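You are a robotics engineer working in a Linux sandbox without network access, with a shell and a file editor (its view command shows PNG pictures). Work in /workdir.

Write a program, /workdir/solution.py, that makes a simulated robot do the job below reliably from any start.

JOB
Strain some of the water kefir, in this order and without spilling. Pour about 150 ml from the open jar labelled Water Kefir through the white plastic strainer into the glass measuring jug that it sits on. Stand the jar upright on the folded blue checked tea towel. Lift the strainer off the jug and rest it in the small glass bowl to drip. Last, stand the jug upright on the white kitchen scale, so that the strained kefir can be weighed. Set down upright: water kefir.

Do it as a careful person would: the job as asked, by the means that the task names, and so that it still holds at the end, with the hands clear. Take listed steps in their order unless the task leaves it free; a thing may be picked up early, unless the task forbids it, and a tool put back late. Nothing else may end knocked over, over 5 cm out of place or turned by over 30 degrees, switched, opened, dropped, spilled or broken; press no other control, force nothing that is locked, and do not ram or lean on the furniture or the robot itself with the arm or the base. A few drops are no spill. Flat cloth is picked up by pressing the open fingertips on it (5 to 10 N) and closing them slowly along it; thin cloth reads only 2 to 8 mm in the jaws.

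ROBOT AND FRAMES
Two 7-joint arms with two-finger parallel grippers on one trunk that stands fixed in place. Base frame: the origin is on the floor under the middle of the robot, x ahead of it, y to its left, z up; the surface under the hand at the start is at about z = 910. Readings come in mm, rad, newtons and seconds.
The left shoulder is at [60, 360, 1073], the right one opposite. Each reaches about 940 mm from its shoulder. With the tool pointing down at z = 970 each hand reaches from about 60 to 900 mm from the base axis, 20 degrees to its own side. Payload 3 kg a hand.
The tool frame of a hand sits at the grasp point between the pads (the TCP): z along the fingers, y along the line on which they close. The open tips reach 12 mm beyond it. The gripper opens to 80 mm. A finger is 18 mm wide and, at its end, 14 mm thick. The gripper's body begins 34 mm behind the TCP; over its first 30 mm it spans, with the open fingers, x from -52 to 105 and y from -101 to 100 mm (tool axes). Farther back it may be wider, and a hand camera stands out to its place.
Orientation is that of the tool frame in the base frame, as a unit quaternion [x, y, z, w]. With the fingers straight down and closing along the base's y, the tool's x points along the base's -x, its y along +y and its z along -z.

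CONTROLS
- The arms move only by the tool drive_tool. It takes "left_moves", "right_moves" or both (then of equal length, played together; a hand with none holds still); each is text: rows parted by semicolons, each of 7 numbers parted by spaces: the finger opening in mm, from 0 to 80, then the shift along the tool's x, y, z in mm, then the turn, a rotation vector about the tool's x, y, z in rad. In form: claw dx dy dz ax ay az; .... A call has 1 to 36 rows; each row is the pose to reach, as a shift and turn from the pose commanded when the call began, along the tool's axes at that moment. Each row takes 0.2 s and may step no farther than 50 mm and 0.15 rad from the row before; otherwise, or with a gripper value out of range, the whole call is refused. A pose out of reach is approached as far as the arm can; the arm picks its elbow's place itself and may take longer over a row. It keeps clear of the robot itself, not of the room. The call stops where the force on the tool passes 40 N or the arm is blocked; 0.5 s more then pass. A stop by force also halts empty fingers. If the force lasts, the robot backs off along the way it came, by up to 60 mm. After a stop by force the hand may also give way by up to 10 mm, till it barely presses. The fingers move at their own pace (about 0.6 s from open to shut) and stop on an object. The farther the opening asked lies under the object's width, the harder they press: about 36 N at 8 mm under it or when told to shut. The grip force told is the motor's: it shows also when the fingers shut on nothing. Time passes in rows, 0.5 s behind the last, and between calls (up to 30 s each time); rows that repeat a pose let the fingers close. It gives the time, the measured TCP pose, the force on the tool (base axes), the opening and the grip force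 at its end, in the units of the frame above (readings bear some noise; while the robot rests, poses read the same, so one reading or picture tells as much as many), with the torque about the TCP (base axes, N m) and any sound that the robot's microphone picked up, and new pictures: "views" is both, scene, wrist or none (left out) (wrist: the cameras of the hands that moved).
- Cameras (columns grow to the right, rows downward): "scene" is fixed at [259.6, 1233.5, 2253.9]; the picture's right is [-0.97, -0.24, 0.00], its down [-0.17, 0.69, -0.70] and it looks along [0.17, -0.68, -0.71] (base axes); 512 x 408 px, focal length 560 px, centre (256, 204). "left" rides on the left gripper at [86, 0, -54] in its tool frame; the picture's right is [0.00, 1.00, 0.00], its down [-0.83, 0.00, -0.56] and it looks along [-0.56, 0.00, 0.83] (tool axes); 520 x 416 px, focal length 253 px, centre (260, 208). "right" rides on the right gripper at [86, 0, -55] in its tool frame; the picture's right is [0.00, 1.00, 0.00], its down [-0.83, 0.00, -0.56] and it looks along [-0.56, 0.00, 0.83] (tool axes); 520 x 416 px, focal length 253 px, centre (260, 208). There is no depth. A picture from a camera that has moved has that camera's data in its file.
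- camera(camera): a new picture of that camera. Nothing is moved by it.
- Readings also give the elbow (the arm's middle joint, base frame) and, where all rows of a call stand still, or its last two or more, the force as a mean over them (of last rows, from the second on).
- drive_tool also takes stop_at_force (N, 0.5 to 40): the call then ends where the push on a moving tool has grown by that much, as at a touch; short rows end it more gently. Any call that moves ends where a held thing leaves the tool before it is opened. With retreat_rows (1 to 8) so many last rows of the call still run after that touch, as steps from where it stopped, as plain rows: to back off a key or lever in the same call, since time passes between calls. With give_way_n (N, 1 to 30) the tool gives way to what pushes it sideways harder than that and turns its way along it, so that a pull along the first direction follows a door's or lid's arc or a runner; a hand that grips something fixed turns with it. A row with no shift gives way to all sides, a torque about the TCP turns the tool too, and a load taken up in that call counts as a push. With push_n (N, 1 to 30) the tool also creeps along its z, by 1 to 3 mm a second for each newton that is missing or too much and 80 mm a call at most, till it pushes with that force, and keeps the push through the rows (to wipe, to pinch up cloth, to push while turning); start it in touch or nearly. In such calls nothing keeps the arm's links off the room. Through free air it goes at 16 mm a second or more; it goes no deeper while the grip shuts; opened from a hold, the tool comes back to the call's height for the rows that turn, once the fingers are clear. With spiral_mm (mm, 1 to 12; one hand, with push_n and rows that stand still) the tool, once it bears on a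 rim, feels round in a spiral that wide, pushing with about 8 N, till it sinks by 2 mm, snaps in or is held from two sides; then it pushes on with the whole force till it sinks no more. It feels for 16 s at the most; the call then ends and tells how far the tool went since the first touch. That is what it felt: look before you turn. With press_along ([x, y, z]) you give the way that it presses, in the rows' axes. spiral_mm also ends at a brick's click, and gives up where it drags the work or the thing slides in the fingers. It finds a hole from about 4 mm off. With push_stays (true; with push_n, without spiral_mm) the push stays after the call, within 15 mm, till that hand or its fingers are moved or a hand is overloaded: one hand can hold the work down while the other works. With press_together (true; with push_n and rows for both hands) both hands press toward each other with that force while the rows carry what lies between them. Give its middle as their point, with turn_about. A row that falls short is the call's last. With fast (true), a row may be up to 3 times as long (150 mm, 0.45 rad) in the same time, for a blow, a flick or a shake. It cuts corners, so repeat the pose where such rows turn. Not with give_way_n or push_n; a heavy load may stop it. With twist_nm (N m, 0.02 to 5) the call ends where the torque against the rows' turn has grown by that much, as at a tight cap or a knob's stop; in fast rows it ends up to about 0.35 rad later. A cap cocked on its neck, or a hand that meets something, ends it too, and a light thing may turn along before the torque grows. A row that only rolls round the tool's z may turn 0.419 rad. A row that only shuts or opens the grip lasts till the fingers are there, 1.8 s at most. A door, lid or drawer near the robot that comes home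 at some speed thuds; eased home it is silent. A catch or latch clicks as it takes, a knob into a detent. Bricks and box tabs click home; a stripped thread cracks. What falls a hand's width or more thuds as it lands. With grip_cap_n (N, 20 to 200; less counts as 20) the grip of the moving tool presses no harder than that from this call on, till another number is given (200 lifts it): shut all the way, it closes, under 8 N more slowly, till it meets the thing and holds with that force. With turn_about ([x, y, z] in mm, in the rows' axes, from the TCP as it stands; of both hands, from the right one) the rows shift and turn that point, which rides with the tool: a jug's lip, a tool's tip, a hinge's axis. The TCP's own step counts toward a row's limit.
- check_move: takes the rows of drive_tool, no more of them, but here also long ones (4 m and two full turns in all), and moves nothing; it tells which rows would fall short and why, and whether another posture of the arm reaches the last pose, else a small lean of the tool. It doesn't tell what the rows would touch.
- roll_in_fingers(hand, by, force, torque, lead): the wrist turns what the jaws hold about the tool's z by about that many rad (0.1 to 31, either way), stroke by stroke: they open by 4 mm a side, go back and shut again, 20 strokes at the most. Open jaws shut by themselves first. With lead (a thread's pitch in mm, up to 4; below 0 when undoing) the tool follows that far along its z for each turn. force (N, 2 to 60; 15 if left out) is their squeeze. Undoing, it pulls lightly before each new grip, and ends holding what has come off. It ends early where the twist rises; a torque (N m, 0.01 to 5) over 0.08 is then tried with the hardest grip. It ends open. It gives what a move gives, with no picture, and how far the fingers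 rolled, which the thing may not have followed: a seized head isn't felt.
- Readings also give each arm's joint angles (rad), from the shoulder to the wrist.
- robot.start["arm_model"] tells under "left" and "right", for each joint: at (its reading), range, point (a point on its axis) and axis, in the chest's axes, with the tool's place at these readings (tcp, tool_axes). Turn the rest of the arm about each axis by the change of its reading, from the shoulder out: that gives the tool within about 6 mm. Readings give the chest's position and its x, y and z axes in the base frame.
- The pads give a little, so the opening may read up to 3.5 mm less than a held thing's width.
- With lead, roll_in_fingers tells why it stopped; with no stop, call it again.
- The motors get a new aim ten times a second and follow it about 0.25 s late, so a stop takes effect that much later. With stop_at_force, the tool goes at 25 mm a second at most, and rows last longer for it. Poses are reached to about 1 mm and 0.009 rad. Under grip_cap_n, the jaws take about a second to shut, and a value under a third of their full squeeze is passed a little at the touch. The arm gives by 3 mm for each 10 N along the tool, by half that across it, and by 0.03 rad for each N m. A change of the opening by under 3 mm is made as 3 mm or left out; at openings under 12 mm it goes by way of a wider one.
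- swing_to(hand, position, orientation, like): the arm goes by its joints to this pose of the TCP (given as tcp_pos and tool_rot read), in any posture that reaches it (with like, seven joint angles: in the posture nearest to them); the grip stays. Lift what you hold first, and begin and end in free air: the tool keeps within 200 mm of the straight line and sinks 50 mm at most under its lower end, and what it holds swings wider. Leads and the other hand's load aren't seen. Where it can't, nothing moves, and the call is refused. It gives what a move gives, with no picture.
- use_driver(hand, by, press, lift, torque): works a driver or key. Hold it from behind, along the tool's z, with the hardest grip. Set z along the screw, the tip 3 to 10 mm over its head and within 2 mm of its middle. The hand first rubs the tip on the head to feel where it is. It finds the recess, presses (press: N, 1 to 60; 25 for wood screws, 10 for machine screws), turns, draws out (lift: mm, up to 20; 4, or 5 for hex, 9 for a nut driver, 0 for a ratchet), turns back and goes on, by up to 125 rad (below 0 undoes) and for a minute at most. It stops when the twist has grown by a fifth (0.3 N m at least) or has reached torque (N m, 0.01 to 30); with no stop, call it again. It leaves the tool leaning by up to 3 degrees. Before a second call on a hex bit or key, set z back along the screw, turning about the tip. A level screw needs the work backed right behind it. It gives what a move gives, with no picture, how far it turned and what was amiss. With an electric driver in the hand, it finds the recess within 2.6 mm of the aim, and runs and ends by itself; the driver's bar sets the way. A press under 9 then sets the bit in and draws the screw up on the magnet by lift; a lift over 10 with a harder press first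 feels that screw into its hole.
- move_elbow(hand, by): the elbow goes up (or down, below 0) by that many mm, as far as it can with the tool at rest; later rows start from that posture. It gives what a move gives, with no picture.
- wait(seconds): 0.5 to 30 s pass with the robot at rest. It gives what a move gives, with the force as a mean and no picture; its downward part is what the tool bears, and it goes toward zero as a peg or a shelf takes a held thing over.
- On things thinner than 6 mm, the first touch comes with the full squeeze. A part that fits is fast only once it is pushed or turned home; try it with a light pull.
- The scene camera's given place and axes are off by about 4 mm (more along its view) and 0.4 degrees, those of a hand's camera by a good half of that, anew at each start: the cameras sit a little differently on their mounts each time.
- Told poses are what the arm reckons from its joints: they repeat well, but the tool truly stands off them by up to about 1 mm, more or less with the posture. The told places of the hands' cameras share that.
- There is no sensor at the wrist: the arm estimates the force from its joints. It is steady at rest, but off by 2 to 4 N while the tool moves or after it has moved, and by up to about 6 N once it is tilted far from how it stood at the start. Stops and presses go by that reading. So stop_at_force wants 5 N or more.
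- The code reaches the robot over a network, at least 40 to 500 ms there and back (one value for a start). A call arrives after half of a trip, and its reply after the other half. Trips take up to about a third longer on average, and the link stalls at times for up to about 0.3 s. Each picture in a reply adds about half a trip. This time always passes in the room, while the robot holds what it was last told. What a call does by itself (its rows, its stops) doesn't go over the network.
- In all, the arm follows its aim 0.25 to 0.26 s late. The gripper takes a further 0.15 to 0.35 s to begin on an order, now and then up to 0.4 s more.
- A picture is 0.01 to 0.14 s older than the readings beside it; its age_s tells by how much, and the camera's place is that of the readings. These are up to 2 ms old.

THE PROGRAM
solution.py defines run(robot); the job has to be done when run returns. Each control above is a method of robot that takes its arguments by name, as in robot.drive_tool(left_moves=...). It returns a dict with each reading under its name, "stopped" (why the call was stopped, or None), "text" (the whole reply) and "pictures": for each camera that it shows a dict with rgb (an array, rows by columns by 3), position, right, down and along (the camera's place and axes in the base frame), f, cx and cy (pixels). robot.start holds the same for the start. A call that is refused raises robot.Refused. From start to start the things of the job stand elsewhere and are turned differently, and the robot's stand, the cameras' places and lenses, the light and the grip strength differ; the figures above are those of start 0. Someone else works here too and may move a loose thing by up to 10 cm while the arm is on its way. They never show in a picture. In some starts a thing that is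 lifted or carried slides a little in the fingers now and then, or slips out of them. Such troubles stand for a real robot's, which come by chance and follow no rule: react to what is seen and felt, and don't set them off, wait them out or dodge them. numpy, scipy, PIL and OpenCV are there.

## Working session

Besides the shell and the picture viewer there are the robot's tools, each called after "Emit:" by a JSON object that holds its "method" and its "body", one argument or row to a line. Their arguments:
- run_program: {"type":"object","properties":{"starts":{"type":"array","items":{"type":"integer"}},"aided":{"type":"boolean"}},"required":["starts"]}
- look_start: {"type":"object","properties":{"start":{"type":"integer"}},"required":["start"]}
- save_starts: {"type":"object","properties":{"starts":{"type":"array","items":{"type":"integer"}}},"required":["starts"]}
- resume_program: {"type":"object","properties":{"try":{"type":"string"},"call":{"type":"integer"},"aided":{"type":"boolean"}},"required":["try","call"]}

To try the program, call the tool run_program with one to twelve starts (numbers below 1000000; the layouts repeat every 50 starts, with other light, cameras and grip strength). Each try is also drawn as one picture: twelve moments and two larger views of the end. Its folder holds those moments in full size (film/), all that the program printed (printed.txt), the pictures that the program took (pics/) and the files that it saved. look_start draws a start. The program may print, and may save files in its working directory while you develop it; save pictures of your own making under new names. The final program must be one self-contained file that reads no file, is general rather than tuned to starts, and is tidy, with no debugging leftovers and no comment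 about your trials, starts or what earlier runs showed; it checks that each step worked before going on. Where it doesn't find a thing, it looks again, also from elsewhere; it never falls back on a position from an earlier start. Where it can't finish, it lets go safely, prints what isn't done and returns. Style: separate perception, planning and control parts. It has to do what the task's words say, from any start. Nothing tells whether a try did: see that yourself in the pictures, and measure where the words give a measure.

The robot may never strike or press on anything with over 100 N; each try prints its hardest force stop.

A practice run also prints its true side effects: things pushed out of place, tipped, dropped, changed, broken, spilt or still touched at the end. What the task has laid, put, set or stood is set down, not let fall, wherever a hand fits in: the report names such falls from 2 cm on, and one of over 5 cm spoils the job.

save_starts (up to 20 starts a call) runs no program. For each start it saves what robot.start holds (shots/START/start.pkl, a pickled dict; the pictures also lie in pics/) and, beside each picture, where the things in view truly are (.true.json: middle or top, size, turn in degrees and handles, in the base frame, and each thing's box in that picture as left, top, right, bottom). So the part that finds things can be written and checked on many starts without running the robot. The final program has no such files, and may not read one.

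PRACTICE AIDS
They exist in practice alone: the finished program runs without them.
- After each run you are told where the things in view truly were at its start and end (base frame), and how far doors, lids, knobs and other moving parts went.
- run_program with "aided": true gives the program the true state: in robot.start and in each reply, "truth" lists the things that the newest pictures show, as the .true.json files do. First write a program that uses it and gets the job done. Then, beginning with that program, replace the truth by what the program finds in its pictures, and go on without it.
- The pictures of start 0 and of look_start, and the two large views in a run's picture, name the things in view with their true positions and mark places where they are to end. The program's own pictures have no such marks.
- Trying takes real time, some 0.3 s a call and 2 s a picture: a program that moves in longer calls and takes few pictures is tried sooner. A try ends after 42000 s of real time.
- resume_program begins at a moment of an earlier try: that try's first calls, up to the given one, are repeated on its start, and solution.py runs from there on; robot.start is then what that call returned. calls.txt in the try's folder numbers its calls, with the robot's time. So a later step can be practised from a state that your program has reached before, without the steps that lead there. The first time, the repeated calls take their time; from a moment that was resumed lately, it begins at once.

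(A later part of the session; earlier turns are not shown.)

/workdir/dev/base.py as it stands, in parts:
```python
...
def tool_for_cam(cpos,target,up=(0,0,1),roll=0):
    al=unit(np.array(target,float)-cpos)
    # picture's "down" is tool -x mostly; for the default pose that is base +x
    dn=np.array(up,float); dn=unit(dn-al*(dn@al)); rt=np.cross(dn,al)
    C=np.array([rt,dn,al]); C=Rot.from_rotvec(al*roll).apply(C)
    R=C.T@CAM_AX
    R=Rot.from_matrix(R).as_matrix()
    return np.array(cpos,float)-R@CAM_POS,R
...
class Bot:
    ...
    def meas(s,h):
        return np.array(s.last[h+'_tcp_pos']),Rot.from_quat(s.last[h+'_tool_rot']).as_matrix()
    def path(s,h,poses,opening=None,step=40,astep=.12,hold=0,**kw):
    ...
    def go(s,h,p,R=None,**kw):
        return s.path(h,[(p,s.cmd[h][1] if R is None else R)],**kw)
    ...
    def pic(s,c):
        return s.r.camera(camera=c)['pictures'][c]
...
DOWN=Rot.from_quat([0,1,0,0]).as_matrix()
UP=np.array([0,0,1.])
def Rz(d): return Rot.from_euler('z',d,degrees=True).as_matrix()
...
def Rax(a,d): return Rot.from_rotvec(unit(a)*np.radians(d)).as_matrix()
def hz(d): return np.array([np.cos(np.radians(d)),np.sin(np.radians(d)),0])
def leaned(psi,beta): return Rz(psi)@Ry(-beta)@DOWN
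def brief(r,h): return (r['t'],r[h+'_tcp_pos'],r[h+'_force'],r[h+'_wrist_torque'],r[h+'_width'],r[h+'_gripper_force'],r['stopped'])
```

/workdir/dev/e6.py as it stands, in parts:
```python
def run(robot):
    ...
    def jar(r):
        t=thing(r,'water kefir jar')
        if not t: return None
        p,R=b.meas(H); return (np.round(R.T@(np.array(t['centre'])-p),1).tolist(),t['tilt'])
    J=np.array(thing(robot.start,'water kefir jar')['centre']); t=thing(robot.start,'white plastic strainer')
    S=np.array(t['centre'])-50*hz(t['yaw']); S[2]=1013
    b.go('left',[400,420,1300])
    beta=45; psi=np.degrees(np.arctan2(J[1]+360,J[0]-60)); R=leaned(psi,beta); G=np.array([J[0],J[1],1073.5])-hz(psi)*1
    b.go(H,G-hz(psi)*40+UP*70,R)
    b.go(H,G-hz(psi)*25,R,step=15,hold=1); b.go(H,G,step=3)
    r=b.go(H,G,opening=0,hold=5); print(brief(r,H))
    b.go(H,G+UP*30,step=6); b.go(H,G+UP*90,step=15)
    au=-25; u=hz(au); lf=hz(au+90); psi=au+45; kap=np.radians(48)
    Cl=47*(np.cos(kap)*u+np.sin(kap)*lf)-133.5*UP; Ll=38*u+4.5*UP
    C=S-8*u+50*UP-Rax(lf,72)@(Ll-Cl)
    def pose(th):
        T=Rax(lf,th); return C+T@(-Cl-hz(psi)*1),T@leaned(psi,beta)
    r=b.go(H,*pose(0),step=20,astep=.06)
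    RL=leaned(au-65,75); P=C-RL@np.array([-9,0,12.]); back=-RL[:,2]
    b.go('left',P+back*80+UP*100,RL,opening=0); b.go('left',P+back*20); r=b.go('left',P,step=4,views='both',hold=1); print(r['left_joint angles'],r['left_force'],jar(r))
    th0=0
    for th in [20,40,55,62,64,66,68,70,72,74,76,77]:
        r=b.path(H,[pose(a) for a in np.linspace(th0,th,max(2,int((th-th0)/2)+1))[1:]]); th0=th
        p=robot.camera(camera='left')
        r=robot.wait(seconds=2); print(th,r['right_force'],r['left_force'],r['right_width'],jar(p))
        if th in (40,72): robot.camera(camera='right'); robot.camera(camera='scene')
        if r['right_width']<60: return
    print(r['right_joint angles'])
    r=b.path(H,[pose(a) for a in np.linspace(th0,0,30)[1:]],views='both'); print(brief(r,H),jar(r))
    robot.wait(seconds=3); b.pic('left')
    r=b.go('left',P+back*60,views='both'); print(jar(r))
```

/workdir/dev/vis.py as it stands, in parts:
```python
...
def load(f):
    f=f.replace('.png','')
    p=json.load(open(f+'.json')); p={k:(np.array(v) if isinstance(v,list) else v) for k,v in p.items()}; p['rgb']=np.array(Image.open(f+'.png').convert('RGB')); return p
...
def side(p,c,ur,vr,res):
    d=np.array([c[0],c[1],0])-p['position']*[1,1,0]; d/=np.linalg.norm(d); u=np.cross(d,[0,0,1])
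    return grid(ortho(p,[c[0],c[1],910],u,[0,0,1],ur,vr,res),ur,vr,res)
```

View /tmp/m.png

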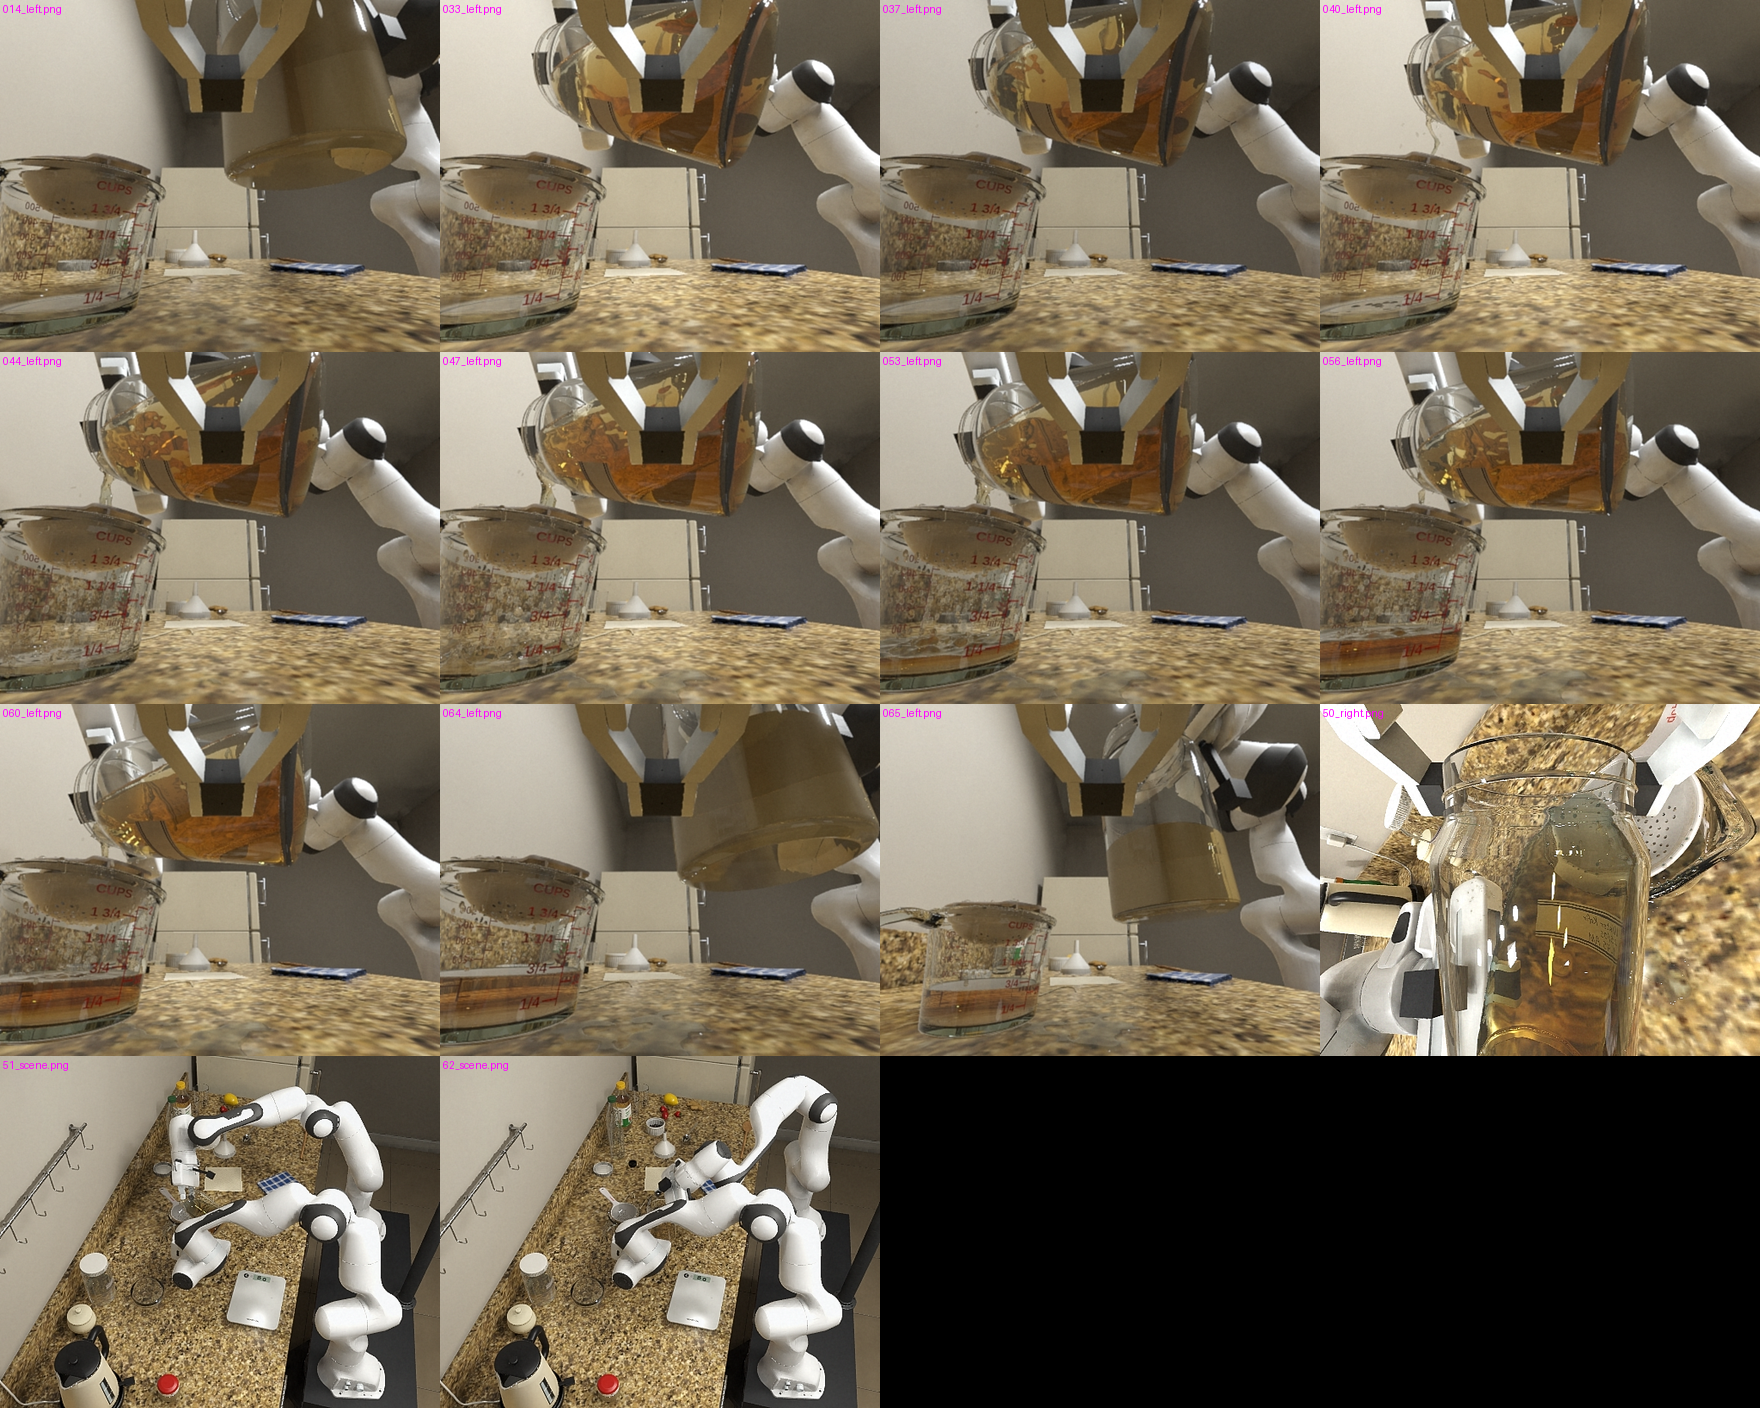

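```bash
cd /workdir; python3 - <<'E'
import glob
from PIL import Image, ImageDraw
D='runs/010_start0/pics/'
M=Image.new('RGB',(3*600,2*480))
for k,f in enumerate(['037','040','044','047','053','056']):
    im=Image.open(D+f+'_left.png').rotate(180).crop((30,90,230,250)).resize((600,480),Image.LANCZOS); M.paste(im,(600*(k%3),480*(k//3)))
M.save('/tmp/m.png')
E
```

```text
(no output)
```

View /tmp/m.png

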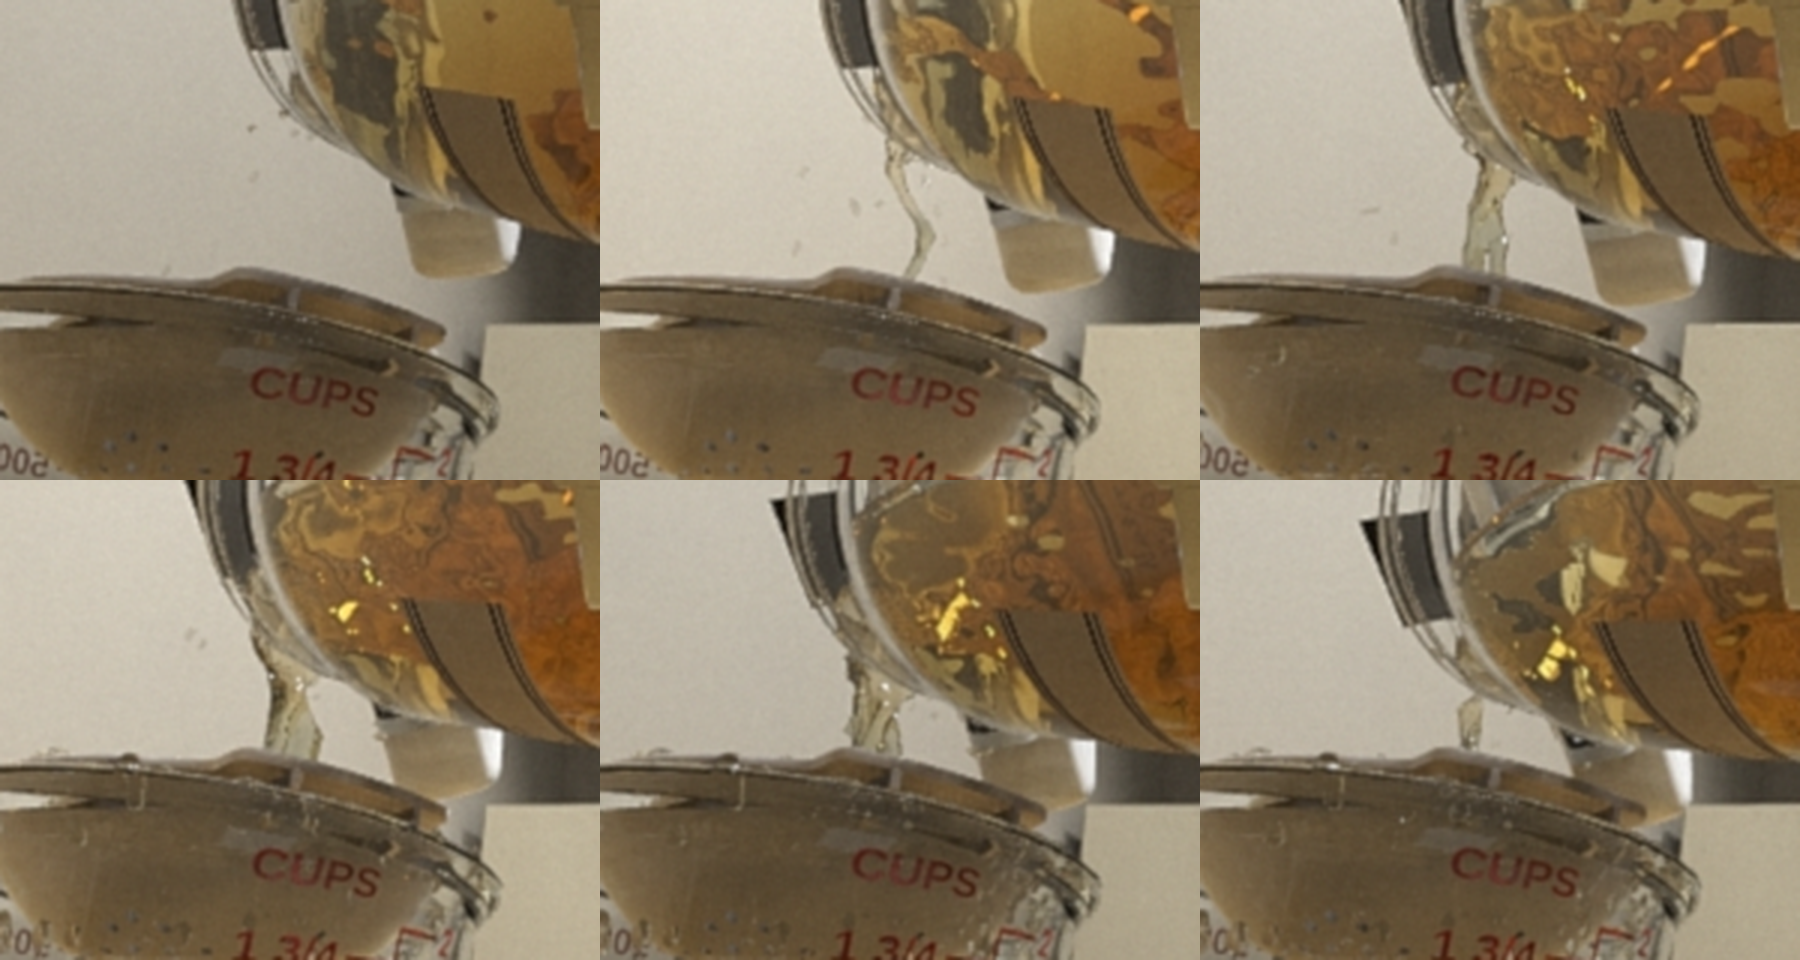

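```bash
cd /workdir; python3 - <<'E'
s=open('dev/e6.py').read()
s=s.replace("    au=-25;","""    k=int(open('/workdir/dev/k.txt').read()); open('/workdir/dev/k.txt','w').write(str(k+1))
    V=eval(open('/workdir/dev/variants.txt').read())[k]; print('VARIANT',V)
    au=-25;""")
s=s.replace("C=S-8*u+50*UP","C=S+V['fwd']*u+V['h']*UP")
a=s.index("    th0=0"); e=s.index("    robot.wait(seconds=3)")
s=s[:a]+"""    b.path(H,[pose(a) for a in np.linspace(0,58,20)[1:]])
    n=int(19/V['rate']/.2)
    seq=[pose(a) for a in np.linspace(58,77,n+1)[1:]]+[pose(77)]*V.get('hold',3)+[pose(a) for a in np.arange(77,55,-V.get('back',10)*.2)[1:]]
    b.path(H,seq,views='none'); b.pic('left')
    r=b.path(H,[pose(a) for a in np.linspace(55,0,20)[1:]]); print(brief(r,H))
"""+s[e:]
s=s.replace("; print(brief(r,H))\n    b.go(H,G+UP*30","\n    b.go(H,G+UP*30").replace("print(r['left_joint angles'],r['left_force'],jar(r))","print(jar(r))")
open('dev/e7.py','w').write(s)
open('dev/k.txt','w').write('0')
open('dev/variants.txt','w').write(str([dict(fwd=15,h=50,rate=1),dict(fwd=15,h=50,rate=6),dict(fwd=-8,h=50,rate=6),dict(fwd=8,h=44,rate=3)]))
E
cat dev/base.py dev/e7.py > solution.py
```

```text
(no output)
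```

Emit:
{"method": "run_program", "body": {
  "starts": [0,50,100,150],
  "aided": true
}}

```text
start 0: the program ran to its end; ended at 43 s after 18 calls; force stops 0; side effects: kefir jar is still touched; picture: runs/011_start0/film.png
truly, at the start (base frame, mm): water kefir jar middle [536.0, 91.0, 994.0], turned 87.0 degrees; glass measuring jug middle [708.0, 14.0, 958.0], turned 60.0 degrees; folded tea towel middle [376.0, -338.0, 918.0], turned 136.0 degrees; white plastic strainer middle [741.0, -35.0, 996.0], turned -40.0 degrees; small glass bowl middle [727.0, 345.0, 939.0], turned 108.0 degrees; kitchen scale pan top [370.0, 278.0, 928.0], turned 0.0 degrees; cotton string middle [692.0, -175.0, 911.0]; kitchen scale tare button middle [425.0, 174.0, 929.0], slid to -0.0 (shut 0.0, open 2.0); kitchen scale middle [370.0, 260.0, 919.0], turned 0.0 degrees; muslin jar cover middle [630.0, -340.0, 910.0], its own corners [[535.0, -278.0, 910.0], [568.0, -435.0, 910.0], [725.0, -402.0, 910.0], [692.0, -245.0, 910.0]], 100% lying open; white jar lid middle [890.0, 360.0, 1073.0], turned -82.0 degrees
truly, at the end (base frame, mm): water kefir jar middle [541.0, 68.0, 1079.0], turned 66.0 degrees; glass measuring jug middle [708.0, 14.0, 958.0], turned 60.0 degrees; folded tea towel middle [376.0, -338.0, 918.0], turned 136.0 degrees; white plastic strainer middle [741.0, -35.0, 996.0], turned -40.0 degrees; small glass bowl middle [727.0, 345.0, 939.0], turned 108.0 degrees; kitchen scale pan top [370.0, 278.0, 928.0], turned 0.0 degrees; kitchen scale middle [370.0, 260.0, 919.0], turned 0.0 degrees; white jar lid middle [890.0, 360.0, 1073.0], turned -82.0 degrees; sugar water jar middle [890.0, 360.0, 994.0], turned -82.0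 degrees; cotton string middle [692.0, -175.0, 911.0]
truly, parts that move: kitchen scale tare button slides from 0 (shut) to 2 (open) mm: -0 at the start, -0 to -0 on the way, -0 at the end; dial turns from 0 (shut) to 355 (open) degrees: 0 at the start, 0 to 0 on the way, 0 at the end
VARIANT {'fwd': -8, 'h': 50, 'rate': 6}
([60.0, -0.6, 53.9], 4)
(38.4, [545.2, 69.4, 1159.9], [-0.5, -1.0, -6.7], [-0.29, 0.2, 0.09], 79.0, 36.2, None)
([61.1, -0.2, 53.4], 5)

start 50: the program ran to its end; ended at 49 s after 19 calls; force stops 0; side effects: kefir jar is still touched; picture: runs/011_start50/film.png
truly, at the start (base frame, mm): water kefir jar middle [536.0, 91.0, 994.0], turned 87.0 degrees; glass measuring jug middle [708.0, 14.0, 958.0], turned 60.0 degrees; folded tea towel middle [376.0, -338.0, 918.0], turned 136.0 degrees; white plastic strainer middle [741.0, -35.0, 996.0], turned -40.0 degrees; small glass bowl middle [727.0, 345.0, 939.0], turned 108.0 degrees; kitchen scale pan top [370.0, 278.0, 928.0], turned 0.0 degrees; cotton string middle [692.0, -175.0, 911.0]; kitchen scale middle [370.0, 260.0, 919.0], turned 0.0 degrees; kitchen scale tare button middle [425.0, 174.0, 929.0], slid to -0.0 (shut 0.0, open 2.0); muslin jar cover middle [630.0, -340.0, 910.0], its own corners [[535.0, -278.0, 910.0], [568.0, -435.0, 910.0], [725.0, -402.0, 910.0], [692.0, -245.0, 910.0]], 100% lying open
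truly, at the end (base frame, mm): water kefir jar middle [554.0, 61.0, 1070.0], turned 65.0 degrees; glass measuring jug middle [708.0, 14.0, 958.0], turned 60.0 degrees; folded tea towel middle [376.0, -338.0, 918.0], turned 136.0 degrees; white plastic strainer middle [741.0, -35.0, 996.0], turned -40.0 degrees; small glass bowl middle [727.0, 345.0, 939.0], turned 108.0 degrees; kitchen scale pan top [370.0, 278.0, 928.0], turned 0.0 degrees; kitchen scale middle [370.0, 260.0, 919.0], turned 0.0 degrees; white jar lid middle [890.0, 360.0, 1073.0], turned -82.0 degrees; sugar water jar middle [890.0, 360.0, 994.0], turned -82.0 degrees; cotton string middle [692.0, -175.0, 911.0]
truly, parts that move: kitchen scale tare button slides from 0 (shut) to 2 (open) mm: -0 at the start, -0 to -0 on the way, -0 at the end; dial turns from 0 (shut) to 355 (open) degrees: 0 at the start, 0 to 0 on the way, 0 at the end
VARIANT {'fwd': 8, 'h': 44, 'rate': 3}
([61.2, -0.2, 53.1], 5)
(43.7, [560.0, 63.6, 1153.2], [-1.2, -1.4, -8.5], [0.25, -0.21, 0.06], 78.8, 43.6, None)
([63.9, -0.0, 54.0], 5)

start 100: the program ran to its end; ended at 44 s after 18 calls; force stops 0; side effects: kefir jar is still touched; picture: runs/011_start100/film.png
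truly, at the start (base frame, mm): water kefir jar middle [536.0, 91.0, 994.0], turned 87.0 degrees; glass measuring jug middle [708.0, 14.0, 958.0], turned 60.0 degrees; folded tea towel middle [376.0, -338.0, 918.0], turned 136.0 degrees; white plastic strainer middle [741.0, -35.0, 996.0], turned -40.0 degrees; small glass bowl middle [727.0, 345.0, 939.0], turned 108.0 degrees; kitchen scale pan top [370.0, 278.0, 928.0], turned 0.0 degrees; kitchen scale middle [370.0, 260.0, 919.0], turned 0.0 degrees; kitchen scale tare button middle [425.0, 174.0, 929.0], slid to -0.0 (shut 0.0, open 2.0); dial middle [560.0, 640.0, 958.0], turned to 0.0 degrees (shut 0.0, open 355.0)
truly, at the end (base frame, mm): water kefir jar middle [562.0, 58.0, 1079.0], turned 64.0 degrees; glass measuring jug middle [708.0, 14.0, 958.0], turned 60.0 degrees; folded tea towel middle [376.0, -338.0, 918.0], turned 136.0 degrees; white plastic strainer middle [741.0, -35.0, 996.0], turned -40.0 degrees; small glass bowl middle [727.0, 345.0, 939.0], turned 108.0 degrees; kitchen scale pan top [370.0, 278.0, 928.0], turned 0.0 degrees; kitchen scale middle [370.0, 260.0, 919.0], turned 0.0 degrees; white jar lid middle [890.0, 360.0, 1073.0], turned -82.0 degrees; sugar water jar middle [890.0, 360.0, 994.0], turned -82.0 degrees; cotton string middle [692.0, -174.0, 911.0]
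truly, parts that move: kitchen scale tare button slides from 0 (shut) to 2 (open) mm: -0 at the start, -0 to -0 on the way, -0 at the end; dial turns from 0 (shut) to 355 (open) degrees: 0 at the start, 0 to 0 on the way, 0 at the end
VARIANT {'fwd': 15, 'h': 50, 'rate': 6}
([59.9, -1.1, 53.2], 5)
(38.4, [566.1, 59.9, 1159.7], [1.3, -3.1, -9.7], [0.44, -0.12, 0.34], 79.0, 26.9, None)
([60.5, -0.8, 53.4], 5)

start 150: the program ran to its end; ended at 61 s after 20 calls; force stops 0; side effects: none; picture: runs/011_start150/film.png
truly, at the start (base frame, mm): water kefir jar middle [536.0, 91.0, 994.0], turned 87.0 degrees; glass measuring jug middle [708.0, 14.0, 958.0], turned 60.0 degrees; folded tea towel middle [376.0, -338.0, 918.0], turned 136.0 degrees; white plastic strainer middle [741.0, -35.0, 996.0], turned -40.0 degrees; small glass bowl middle [727.0, 345.0, 939.0], turned 108.0 degrees; kitchen scale pan top [370.0, 278.0, 928.0], turned 0.0 degrees; white jar lid middle [890.0, 360.0, 1073.0], turned -82.0 degrees; kitchen scale middle [370.0, 260.0, 919.0], turned 0.0 degrees; kitchen scale tare button middle [425.0, 174.0, 929.0], slid to -0.0 (shut 0.0, open 2.0); cotton string middle [692.0, -174.0, 911.0]; dial middle [560.0, 640.0, 958.0], turned to 0.0 degrees (shut 0.0, open 355.0); muslin jar cover middle [630.0, -340.0, 910.0], its own corners [[535.0, -278.0, 910.0], [568.0, -435.0, 910.0], [725.0, -402.0, 910.0], [692.0, -245.0, 910.0]], 100% lying open
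truly, at the end (base frame, mm): water kefir jar middle [534.0, 78.0, 994.0], turned 87.0 degrees; glass measuring jug middle [708.0, 14.0, 958.0], turned 60.0 degrees; folded tea towel middle [376.0, -338.0, 918.0], turned 136.0 degrees; white plastic strainer middle [741.0, -35.0, 996.0], turned -40.0 degrees; small glass bowl middle [727.0, 345.0, 939.0], turned 108.0 degrees; kitchen scale pan top [370.0, 278.0, 928.0], turned 0.0 degrees; kitchen scale middle [370.0, 260.0, 919.0], turned 0.0 degrees; white jar lid middle [890.0, 360.0, 1073.0], turned -82.0 degrees; sugar water jar middle [890.0, 360.0, 994.0], turned -82.0 degrees; cotton string middle [692.0, -174.0, 911.0]
truly, parts that move: kitchen scale tare button slides from 0 (shut) to 2 (open) mm: -0 at the start, -0 to -0 on the way, -0 at the end; dial turns from 0 (shut) to 355 (open) degrees: 0 at the start, 0 to 0 on the way, 0 at the end
STOP right 11.7 stopped in row 5 (right hand): the held thing left the tool; the commanded pose is now the measured one []
VARIANT {'fwd': 15, 'h': 50, 'rate': 1}
([133.7, 28.5, 101.9], 0)
(55.7, [565.7, 59.8, 1160.1], [0.4, -2.1, 2.2], [0.37, 0.14, 0.09], 0.0, 25.9, None)
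([134.6, 26.8, 100.2], 0)
```

```bash
cd /workdir; cat runs/011_start150/calls.txt | head -9; ls runs/011_start150/film; python3 - <<'E'
import sys,glob; sys.path.insert(0,'dev')
from vis import *
o=[]
for r in ['010_start0','011_start0','011_start50','011_start100']:
    f=sorted(glob.glob(f'runs/{r}/pics/*_left.png'))[-1]
    p=load(f); print(p['position'])
    o.append(side(p,(701,-1),(-65,65),(-15,110),.3))
Image.fromarray(np.hstack(o)).save('/tmp/m.png')
E
```

```text
1 1.6 s drive_tool
2 3.9 s drive_tool
3 5.7 s drive_tool
4 8.1 s drive_tool
5 10.1 s drive_tool
6 11.7 s drive_tool
7 13.3 s drive_tool
8 15.3 s drive_tool
9 20.0 s drive_tool
00_0s.png
01_6s.png
02_12s.png
03_20s.png
04_23s.png
05_36s.png
06_36s.png
07_43s.png
08_51s.png
09_59s.png
10_61s.png
11_61s.png
[589.9 235.9 968. ]
[589.2 235.3 968.5]
[603.2 228.7 962. ]
[611.2 225.7 968.4]
```

View /tmp/m.png

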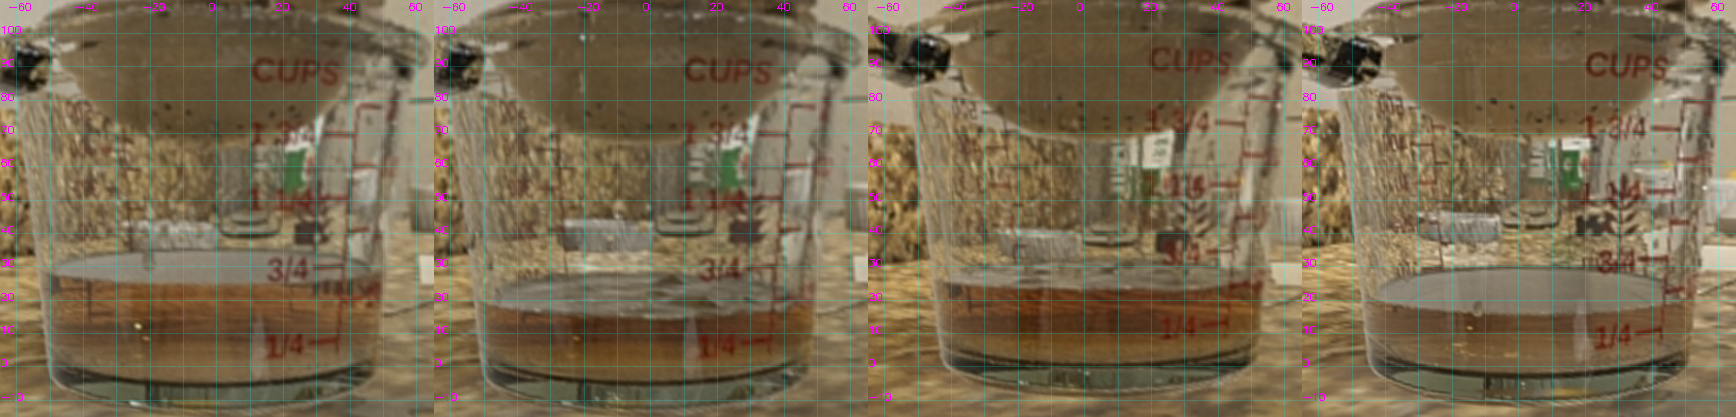

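View /workdir/runs/011_start150/film.png

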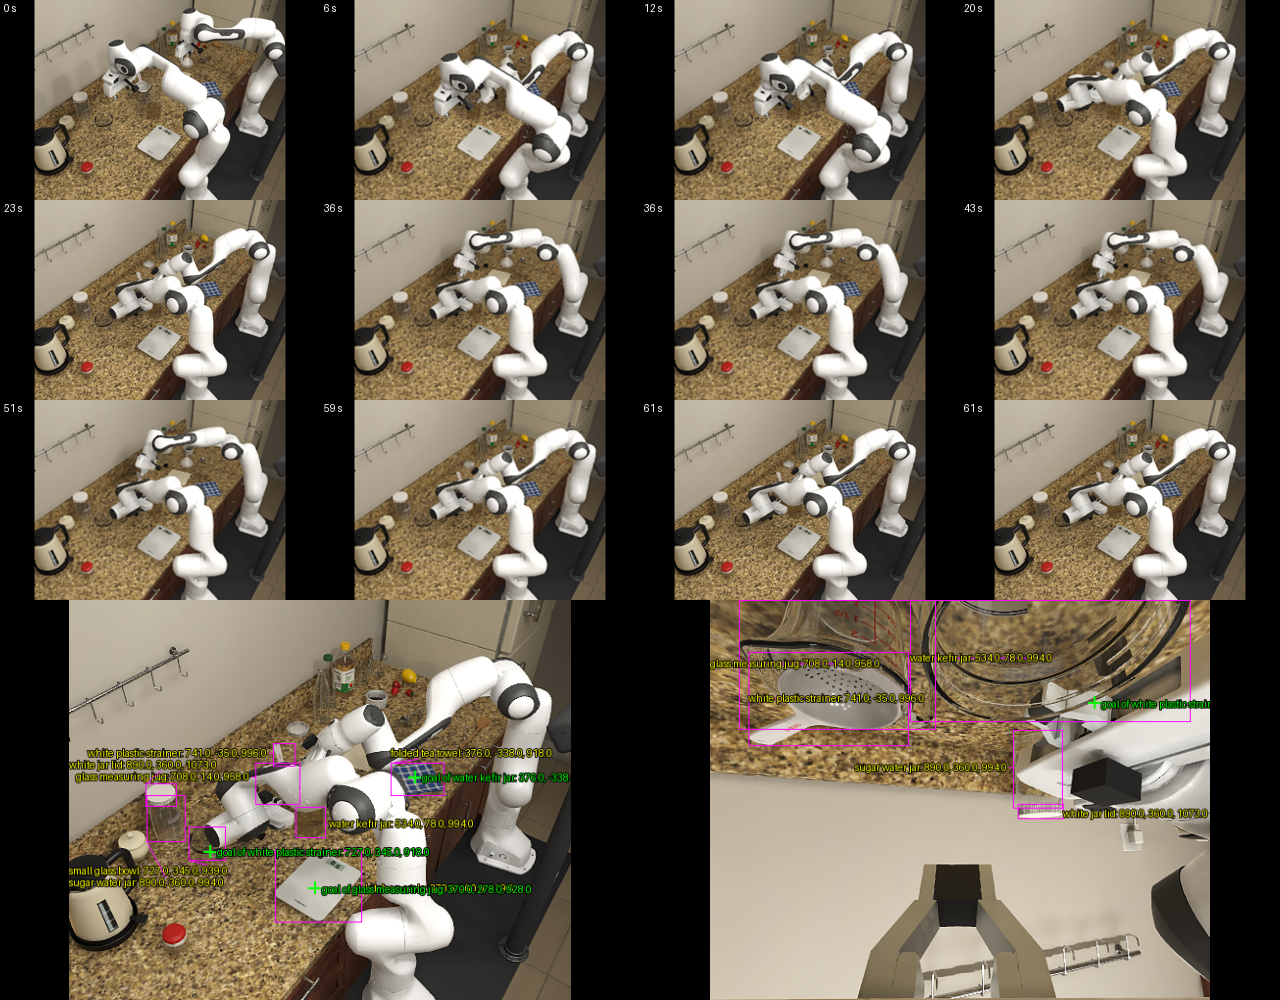

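```bash
cd /workdir; cat > dev/e8.py <<'E'
def run(robot):
    b=Bot(robot); H='left'; known={}
    def upd(r):
        for t in r.get('truth',[]): known[t['name']]=t
        return r
    def rel(r,n):
        upd(r); t=known[n]; p,R=b.meas(H)
        return '%.0fs %s %d w%.1f f%.0f Fz%.1f'%(b.last['t'],np.round(R.T@(np.array(t['centre'])-p),1).tolist(),t['tilt'],b.last[H+'_width'],b.last[H+'_gripper_force'],b.last[H+'_force'][2])
    upd(robot.start)
    r=robot.check_move(left_moves='80 -100 0 0 0 0 0;80 -600 0 100 0 0 0; 80 0 0 0 0 0 3;80 0 0 0 0 0 0'); print(r)
    print(robot.check_move(left_moves='80 -100 0 0 0 0 0;80 0 0 0 0 0 1'))
    b.go('right',[330,-520,1280])
    n='white plastic strainer'; t=known[n]; S=np.array(t['centre'])-50*hz(t['yaw']); yaw=t['yaw']
    G=S+85*hz(yaw); G[2]=1012; R=leaned(yaw,22)
    b.go(H,G+UP*140,R,opening=45,views='wrist'); b.go(H,G+UP*20); b.go(H,G,step=5,views='wrist')
    r=b.go(H,G,opening=0,hold=5,views='wrist'); print(rel(r,n))
    r=b.go(H,G+UP*70,step=10,views='wrist'); print(rel(r,n))
    B=np.array(known['small glass bowl']['centre']); y2=-110; G2=B+85*hz(y2); G2[2]=1012-37; R2=leaned(y2,22)
    b.go(H,G2+UP*107,R2,step=25,astep=.08,views='wrist')
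    p,Rc=tool_for_cam(B+hz(-120)*280+UP*260,B); b.go('right',p,Rc,views='wrist')
    b.go(H,G2+UP*20,step=10); b.pic('right'); r=b.go(H,G2+UP*2,step=3,views='wrist'); print(rel(r,n))
    r=b.go(H,G2+UP*2,opening=45,hold=4,views='wrist'); print(known[n]);b.go(H,G2+UP*120,step=15); upd({'truth':robot.camera(camera='right')['truth']}); print(known[n],known['small glass bowl'])
    b.go('right',[330,-520,1280],DOWN)
    n='glass measuring jug'; t=known[n]; J=np.array(t['centre'])-17*hz(t['yaw']); a=150
    G=J+54*hz(a); G[2]=1006-22; R=Rax(hz(a+90),6)@leaned(a-90,0)
    R=Rax(hz(a+90),6)@leaned(a+90-360,0)
    b.go(H,[J[0],J[1],1130],leaned(-30,0),views='wrist',opening=40)
    b.go(H,G-R[:,2]*100,R,views='wrist'); b.go(H,G,step=8,views='wrist')
    r=b.go(H,G,opening=0,hold=5,views='wrist'); print(rel(r,n),known[n])
    r=b.go(H,G+UP*40,step=5,views='wrist'); print(rel(r,n))
    r=b.go(H,G+UP*80,step=10,views='wrist'); print(rel(r,n))
    P=np.array(known['kitchen scale pan']['top']); T=Rz(60); G2=P+T@(G-[J[0],J[1],910])
    r=b.go(H,G2+UP*62,T@R,step=20,astep=.08,views='wrist'); print(rel(r,n))
    b.go(H,G2+UP*20,step=10)
    r=b.go(H,G2,step=3,views='wrist'); print(rel(r,n))
    r=b.go(H,G2,opening=40,hold=4,views='wrist'); print(rel(r,n))
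    b.go(H,G2-(T@R)[:,2]*80,step=10)
    r=b.go(H,P+[0,-40,200],DOWN,views='wrist');upd(r); print(known[n])
E
cat dev/base.py dev/e8.py > solution.py
```

```text
(no output)
```

Emit:
{"method": "run_program", "body": {
  "starts": [16],
  "aided": true
}}

```text
start 16: the program ran to its end; ended at 71 s after 29 calls; force stops 0; side effects: none; picture: runs/012_start16/film.png
truly, at the start (base frame, mm): water kefir jar middle [450.0, -109.0, 994.0], turned 86.0 degrees; glass measuring jug middle [658.0, 14.0, 958.0], turned 60.0 degrees; folded tea towel middle [287.0, -298.0, 918.0], turned 114.0 degrees; white plastic strainer middle [691.0, -35.0, 996.0], turned -40.0 degrees; small glass bowl middle [521.0, 338.0, 939.0], turned -36.0 degrees; kitchen scale pan top [320.0, 278.0, 928.0], turned 0.0 degrees; cotton string middle [642.0, -174.0, 911.0]; white jar lid middle [840.0, 360.0, 1073.0], turned -82.0 degrees; muslin jar cover middle [580.0, -340.0, 910.0], its own corners [[485.0, -278.0, 910.0], [518.0, -435.0, 910.0], [675.0, -402.0, 910.0], [642.0, -245.0, 910.0]], 100% lying open; kettle lid middle [721.0, 705.0, 1125.0], turned to -0.0 degrees (shut 0.0, open 82.0); dial middle [510.0, 640.0, 958.0], turned to 0.0 degrees (shut 0.0, open 355.0); kitchen scale middle [320.0, 260.0, 919.0], turned 0.0 degrees; kitchen scale tare button middle [375.0, 174.0, 929.0], slid to -0.0 (shut 0.0, open 2.0)
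truly, at the end (base frame, mm): water kefir jar middle [450.0, -109.0, 994.0], turned 86.0 degrees; glass measuring jug middle [311.0, 291.0, 976.0], turned 115.0 degrees; folded tea towel middle [287.0, -298.0, 918.0], turned 114.0 degrees; white plastic strainer middle [504.0, 291.0, 958.0], turned -110.0 degrees; small glass bowl middle [521.0, 338.0, 939.0], turned -36.0 degrees; kitchen scale pan top [320.0, 278.0, 928.0], turned 0.0 degrees; kitchen scale middle [320.0, 260.0, 919.0], turned 0.0 degrees; kitchen scale tare button middle [375.0, 174.0, 929.0], slid to -0.0 (shut 0.0, open 2.0); wooden spoon middle [270.0, -700.0, 918.0], turned -90.0 degrees; spoon middle [530.0, -700.0, 919.0], turned 82.0 degrees; white plastic funnel middle [620.0, -530.0, 962.0], turned -90.0 degrees
truly, parts that move: kettle lid turns from 0 (shut) to 82 (open) degrees: -0 at the start, -0 to -0 on the way, -0 at the end; dial turns from 0 (shut) to 355 (open) degrees: 0 at the start, 0 to 0 on the way, 0 at the end; kitchen scale tare button slides from 0 (shut) to 2 (open) mm: -0 at the start, -0 to -0 on the way, -0 at the end; kettle switch turns from 0 (shut) to 14 (open) degrees: 0 at the start, 0 to 0 on the way, 0 at the end
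 [600.0, -219.0, 911.0]], 'top_z': 911.0}, {'name': 'white jar lid', 'centre': [840.0, 360.0, 1073.0], 'size': [86.0, 86.0, 17.0], 'yaw': -82.0, 'tilt': 0, 'foot_top_z': [1064.0, 1081.0]}, {'name': 'muslin jar cover', 'centre': [580.0, -340.0, 910.0], 'corners': [[675.0, -402.0, 910.0], [642.0, -245.0, 910.0], [485.0, -278.0, 910.0], [518.0, -435.0, 910.0]], 'top_z': 910.0, 'own_corners': [[485.0, -278.0, 910.0], [518.0, -435.0, 910.0], [675.0, -402.0, 910.0], [642.0, -245.0, 910.0]], 'lies_open': 1.0}, {'name': 'kettle lid', 'centre': [721.0, 705.0, 1125.0], 'handles': [[720.0, 721.0, 1148.0]], 'moves': 'turns', 'axis': [1.0, 0.0, 0.0], 'pivot': [720.0, 646.0, 1125.0], 'now': -0.0, 'shut_open': [0.0, 82.0]}, {'name': 'dial', 'centre': [510.0, 640.0, 958.0], 'moves': 'turns', 'axis': [0.0, 0.0, -1.0], 'pivot': [510.0, 640.0, 949.0], 'now': 0.0, 'shut_open': [0.0, 355.0]}, {'name': 'kitchen scale', 'centre': [320.0, 260.0, 919.0], 'size': [170.0, 220.0, 18.0], 'yaw': 0.0, 'tilt': 0, 'foot_top_z': [910.0, 928.0]}, {'name': 'kitchen scale tare button', 'centre': [375.0, 174.0, 929.0], 'handles': [[375.0, 174.0, 931.0]], 'moves': 'slides', 'axis': [0.0, 0.0, -1.0], 'now': -0.0, 'shut_open': [0.0, 2.0]}], 'pictures': {}}
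11s [38.3, -0.0, 1.8] 0 w20.3 f24 Fz-1.4
13s [38.4, 0.7, 2.1] 0 w20.3 f24 Fz-2.2
29s [39.1, 1.0, 2.8] 0 w20.3 f24 Fz-2.7
{'name': 'white plastic strainer', 'centre': [505.0, 291.0, 960.0], 'size': [229.0, 100.0, 36.0], 'yaw': -110.0, 'tilt': 0, 'foot_top_z': [942.0, 978.0], 'handles': [[483.0, 234.0, 975.0]]}
{'name': 'white plastic strainer', 'centre': [504.0, 291.0, 958.0], 'size': [229.0, 100.0, 36.0], 'yaw': -110.0, 'tilt': 0, 'foot_top_z': [940.0, 976.0], 'handles': [[483.0, 234.0, 972.0]]} {'name': 'small glass bowl', 'centre': [521.0, 338.0, 939.0], 'size': [112.0, 109.0, 59.0], 'yaw': -36.0, 'tilt': 0, 'foot_top_z': [910.0, 969.0]}
51s [16.2, 49.7, 31.6] 0 w6.0 f23 Fz-0.6 {'name': 'glass measuring jug', 'centre': [657.0, 14.0, 959.0], 'size': [181.0, 124.0, 96.0], 'yaw': 58.0, 'tilt': 0, 'foot_top_z': [910.0, 1007.0], 'handles': [[701.0, 86.0, 964.0]]}
53s [15.5, 48.8, 33.8] 3 w5.7 f24 Fz-7.0
54s [15.6, 48.7, 36.7] 3 w5.5 f24 Fz-7.1
59s [14.4, 49.2, 38.7] 3 w5.2 f24 Fz-6.0
63s [15.3, 50.3, 36.8] 0 w5.5 f24 Fz6.1
66s [15.9, 48.4, 38.6] 0 w40.3 f0 Fz-0.2
{'name': 'glass measuring jug', 'centre': [311.0, 291.0, 976.0], 'size': [181.0, 124.0, 96.0], 'yaw': 115.0, 'tilt': 0, 'foot_top_z': [928.0, 1024.0], 'handles': [[275.0, 367.0, 982.0]]}
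```

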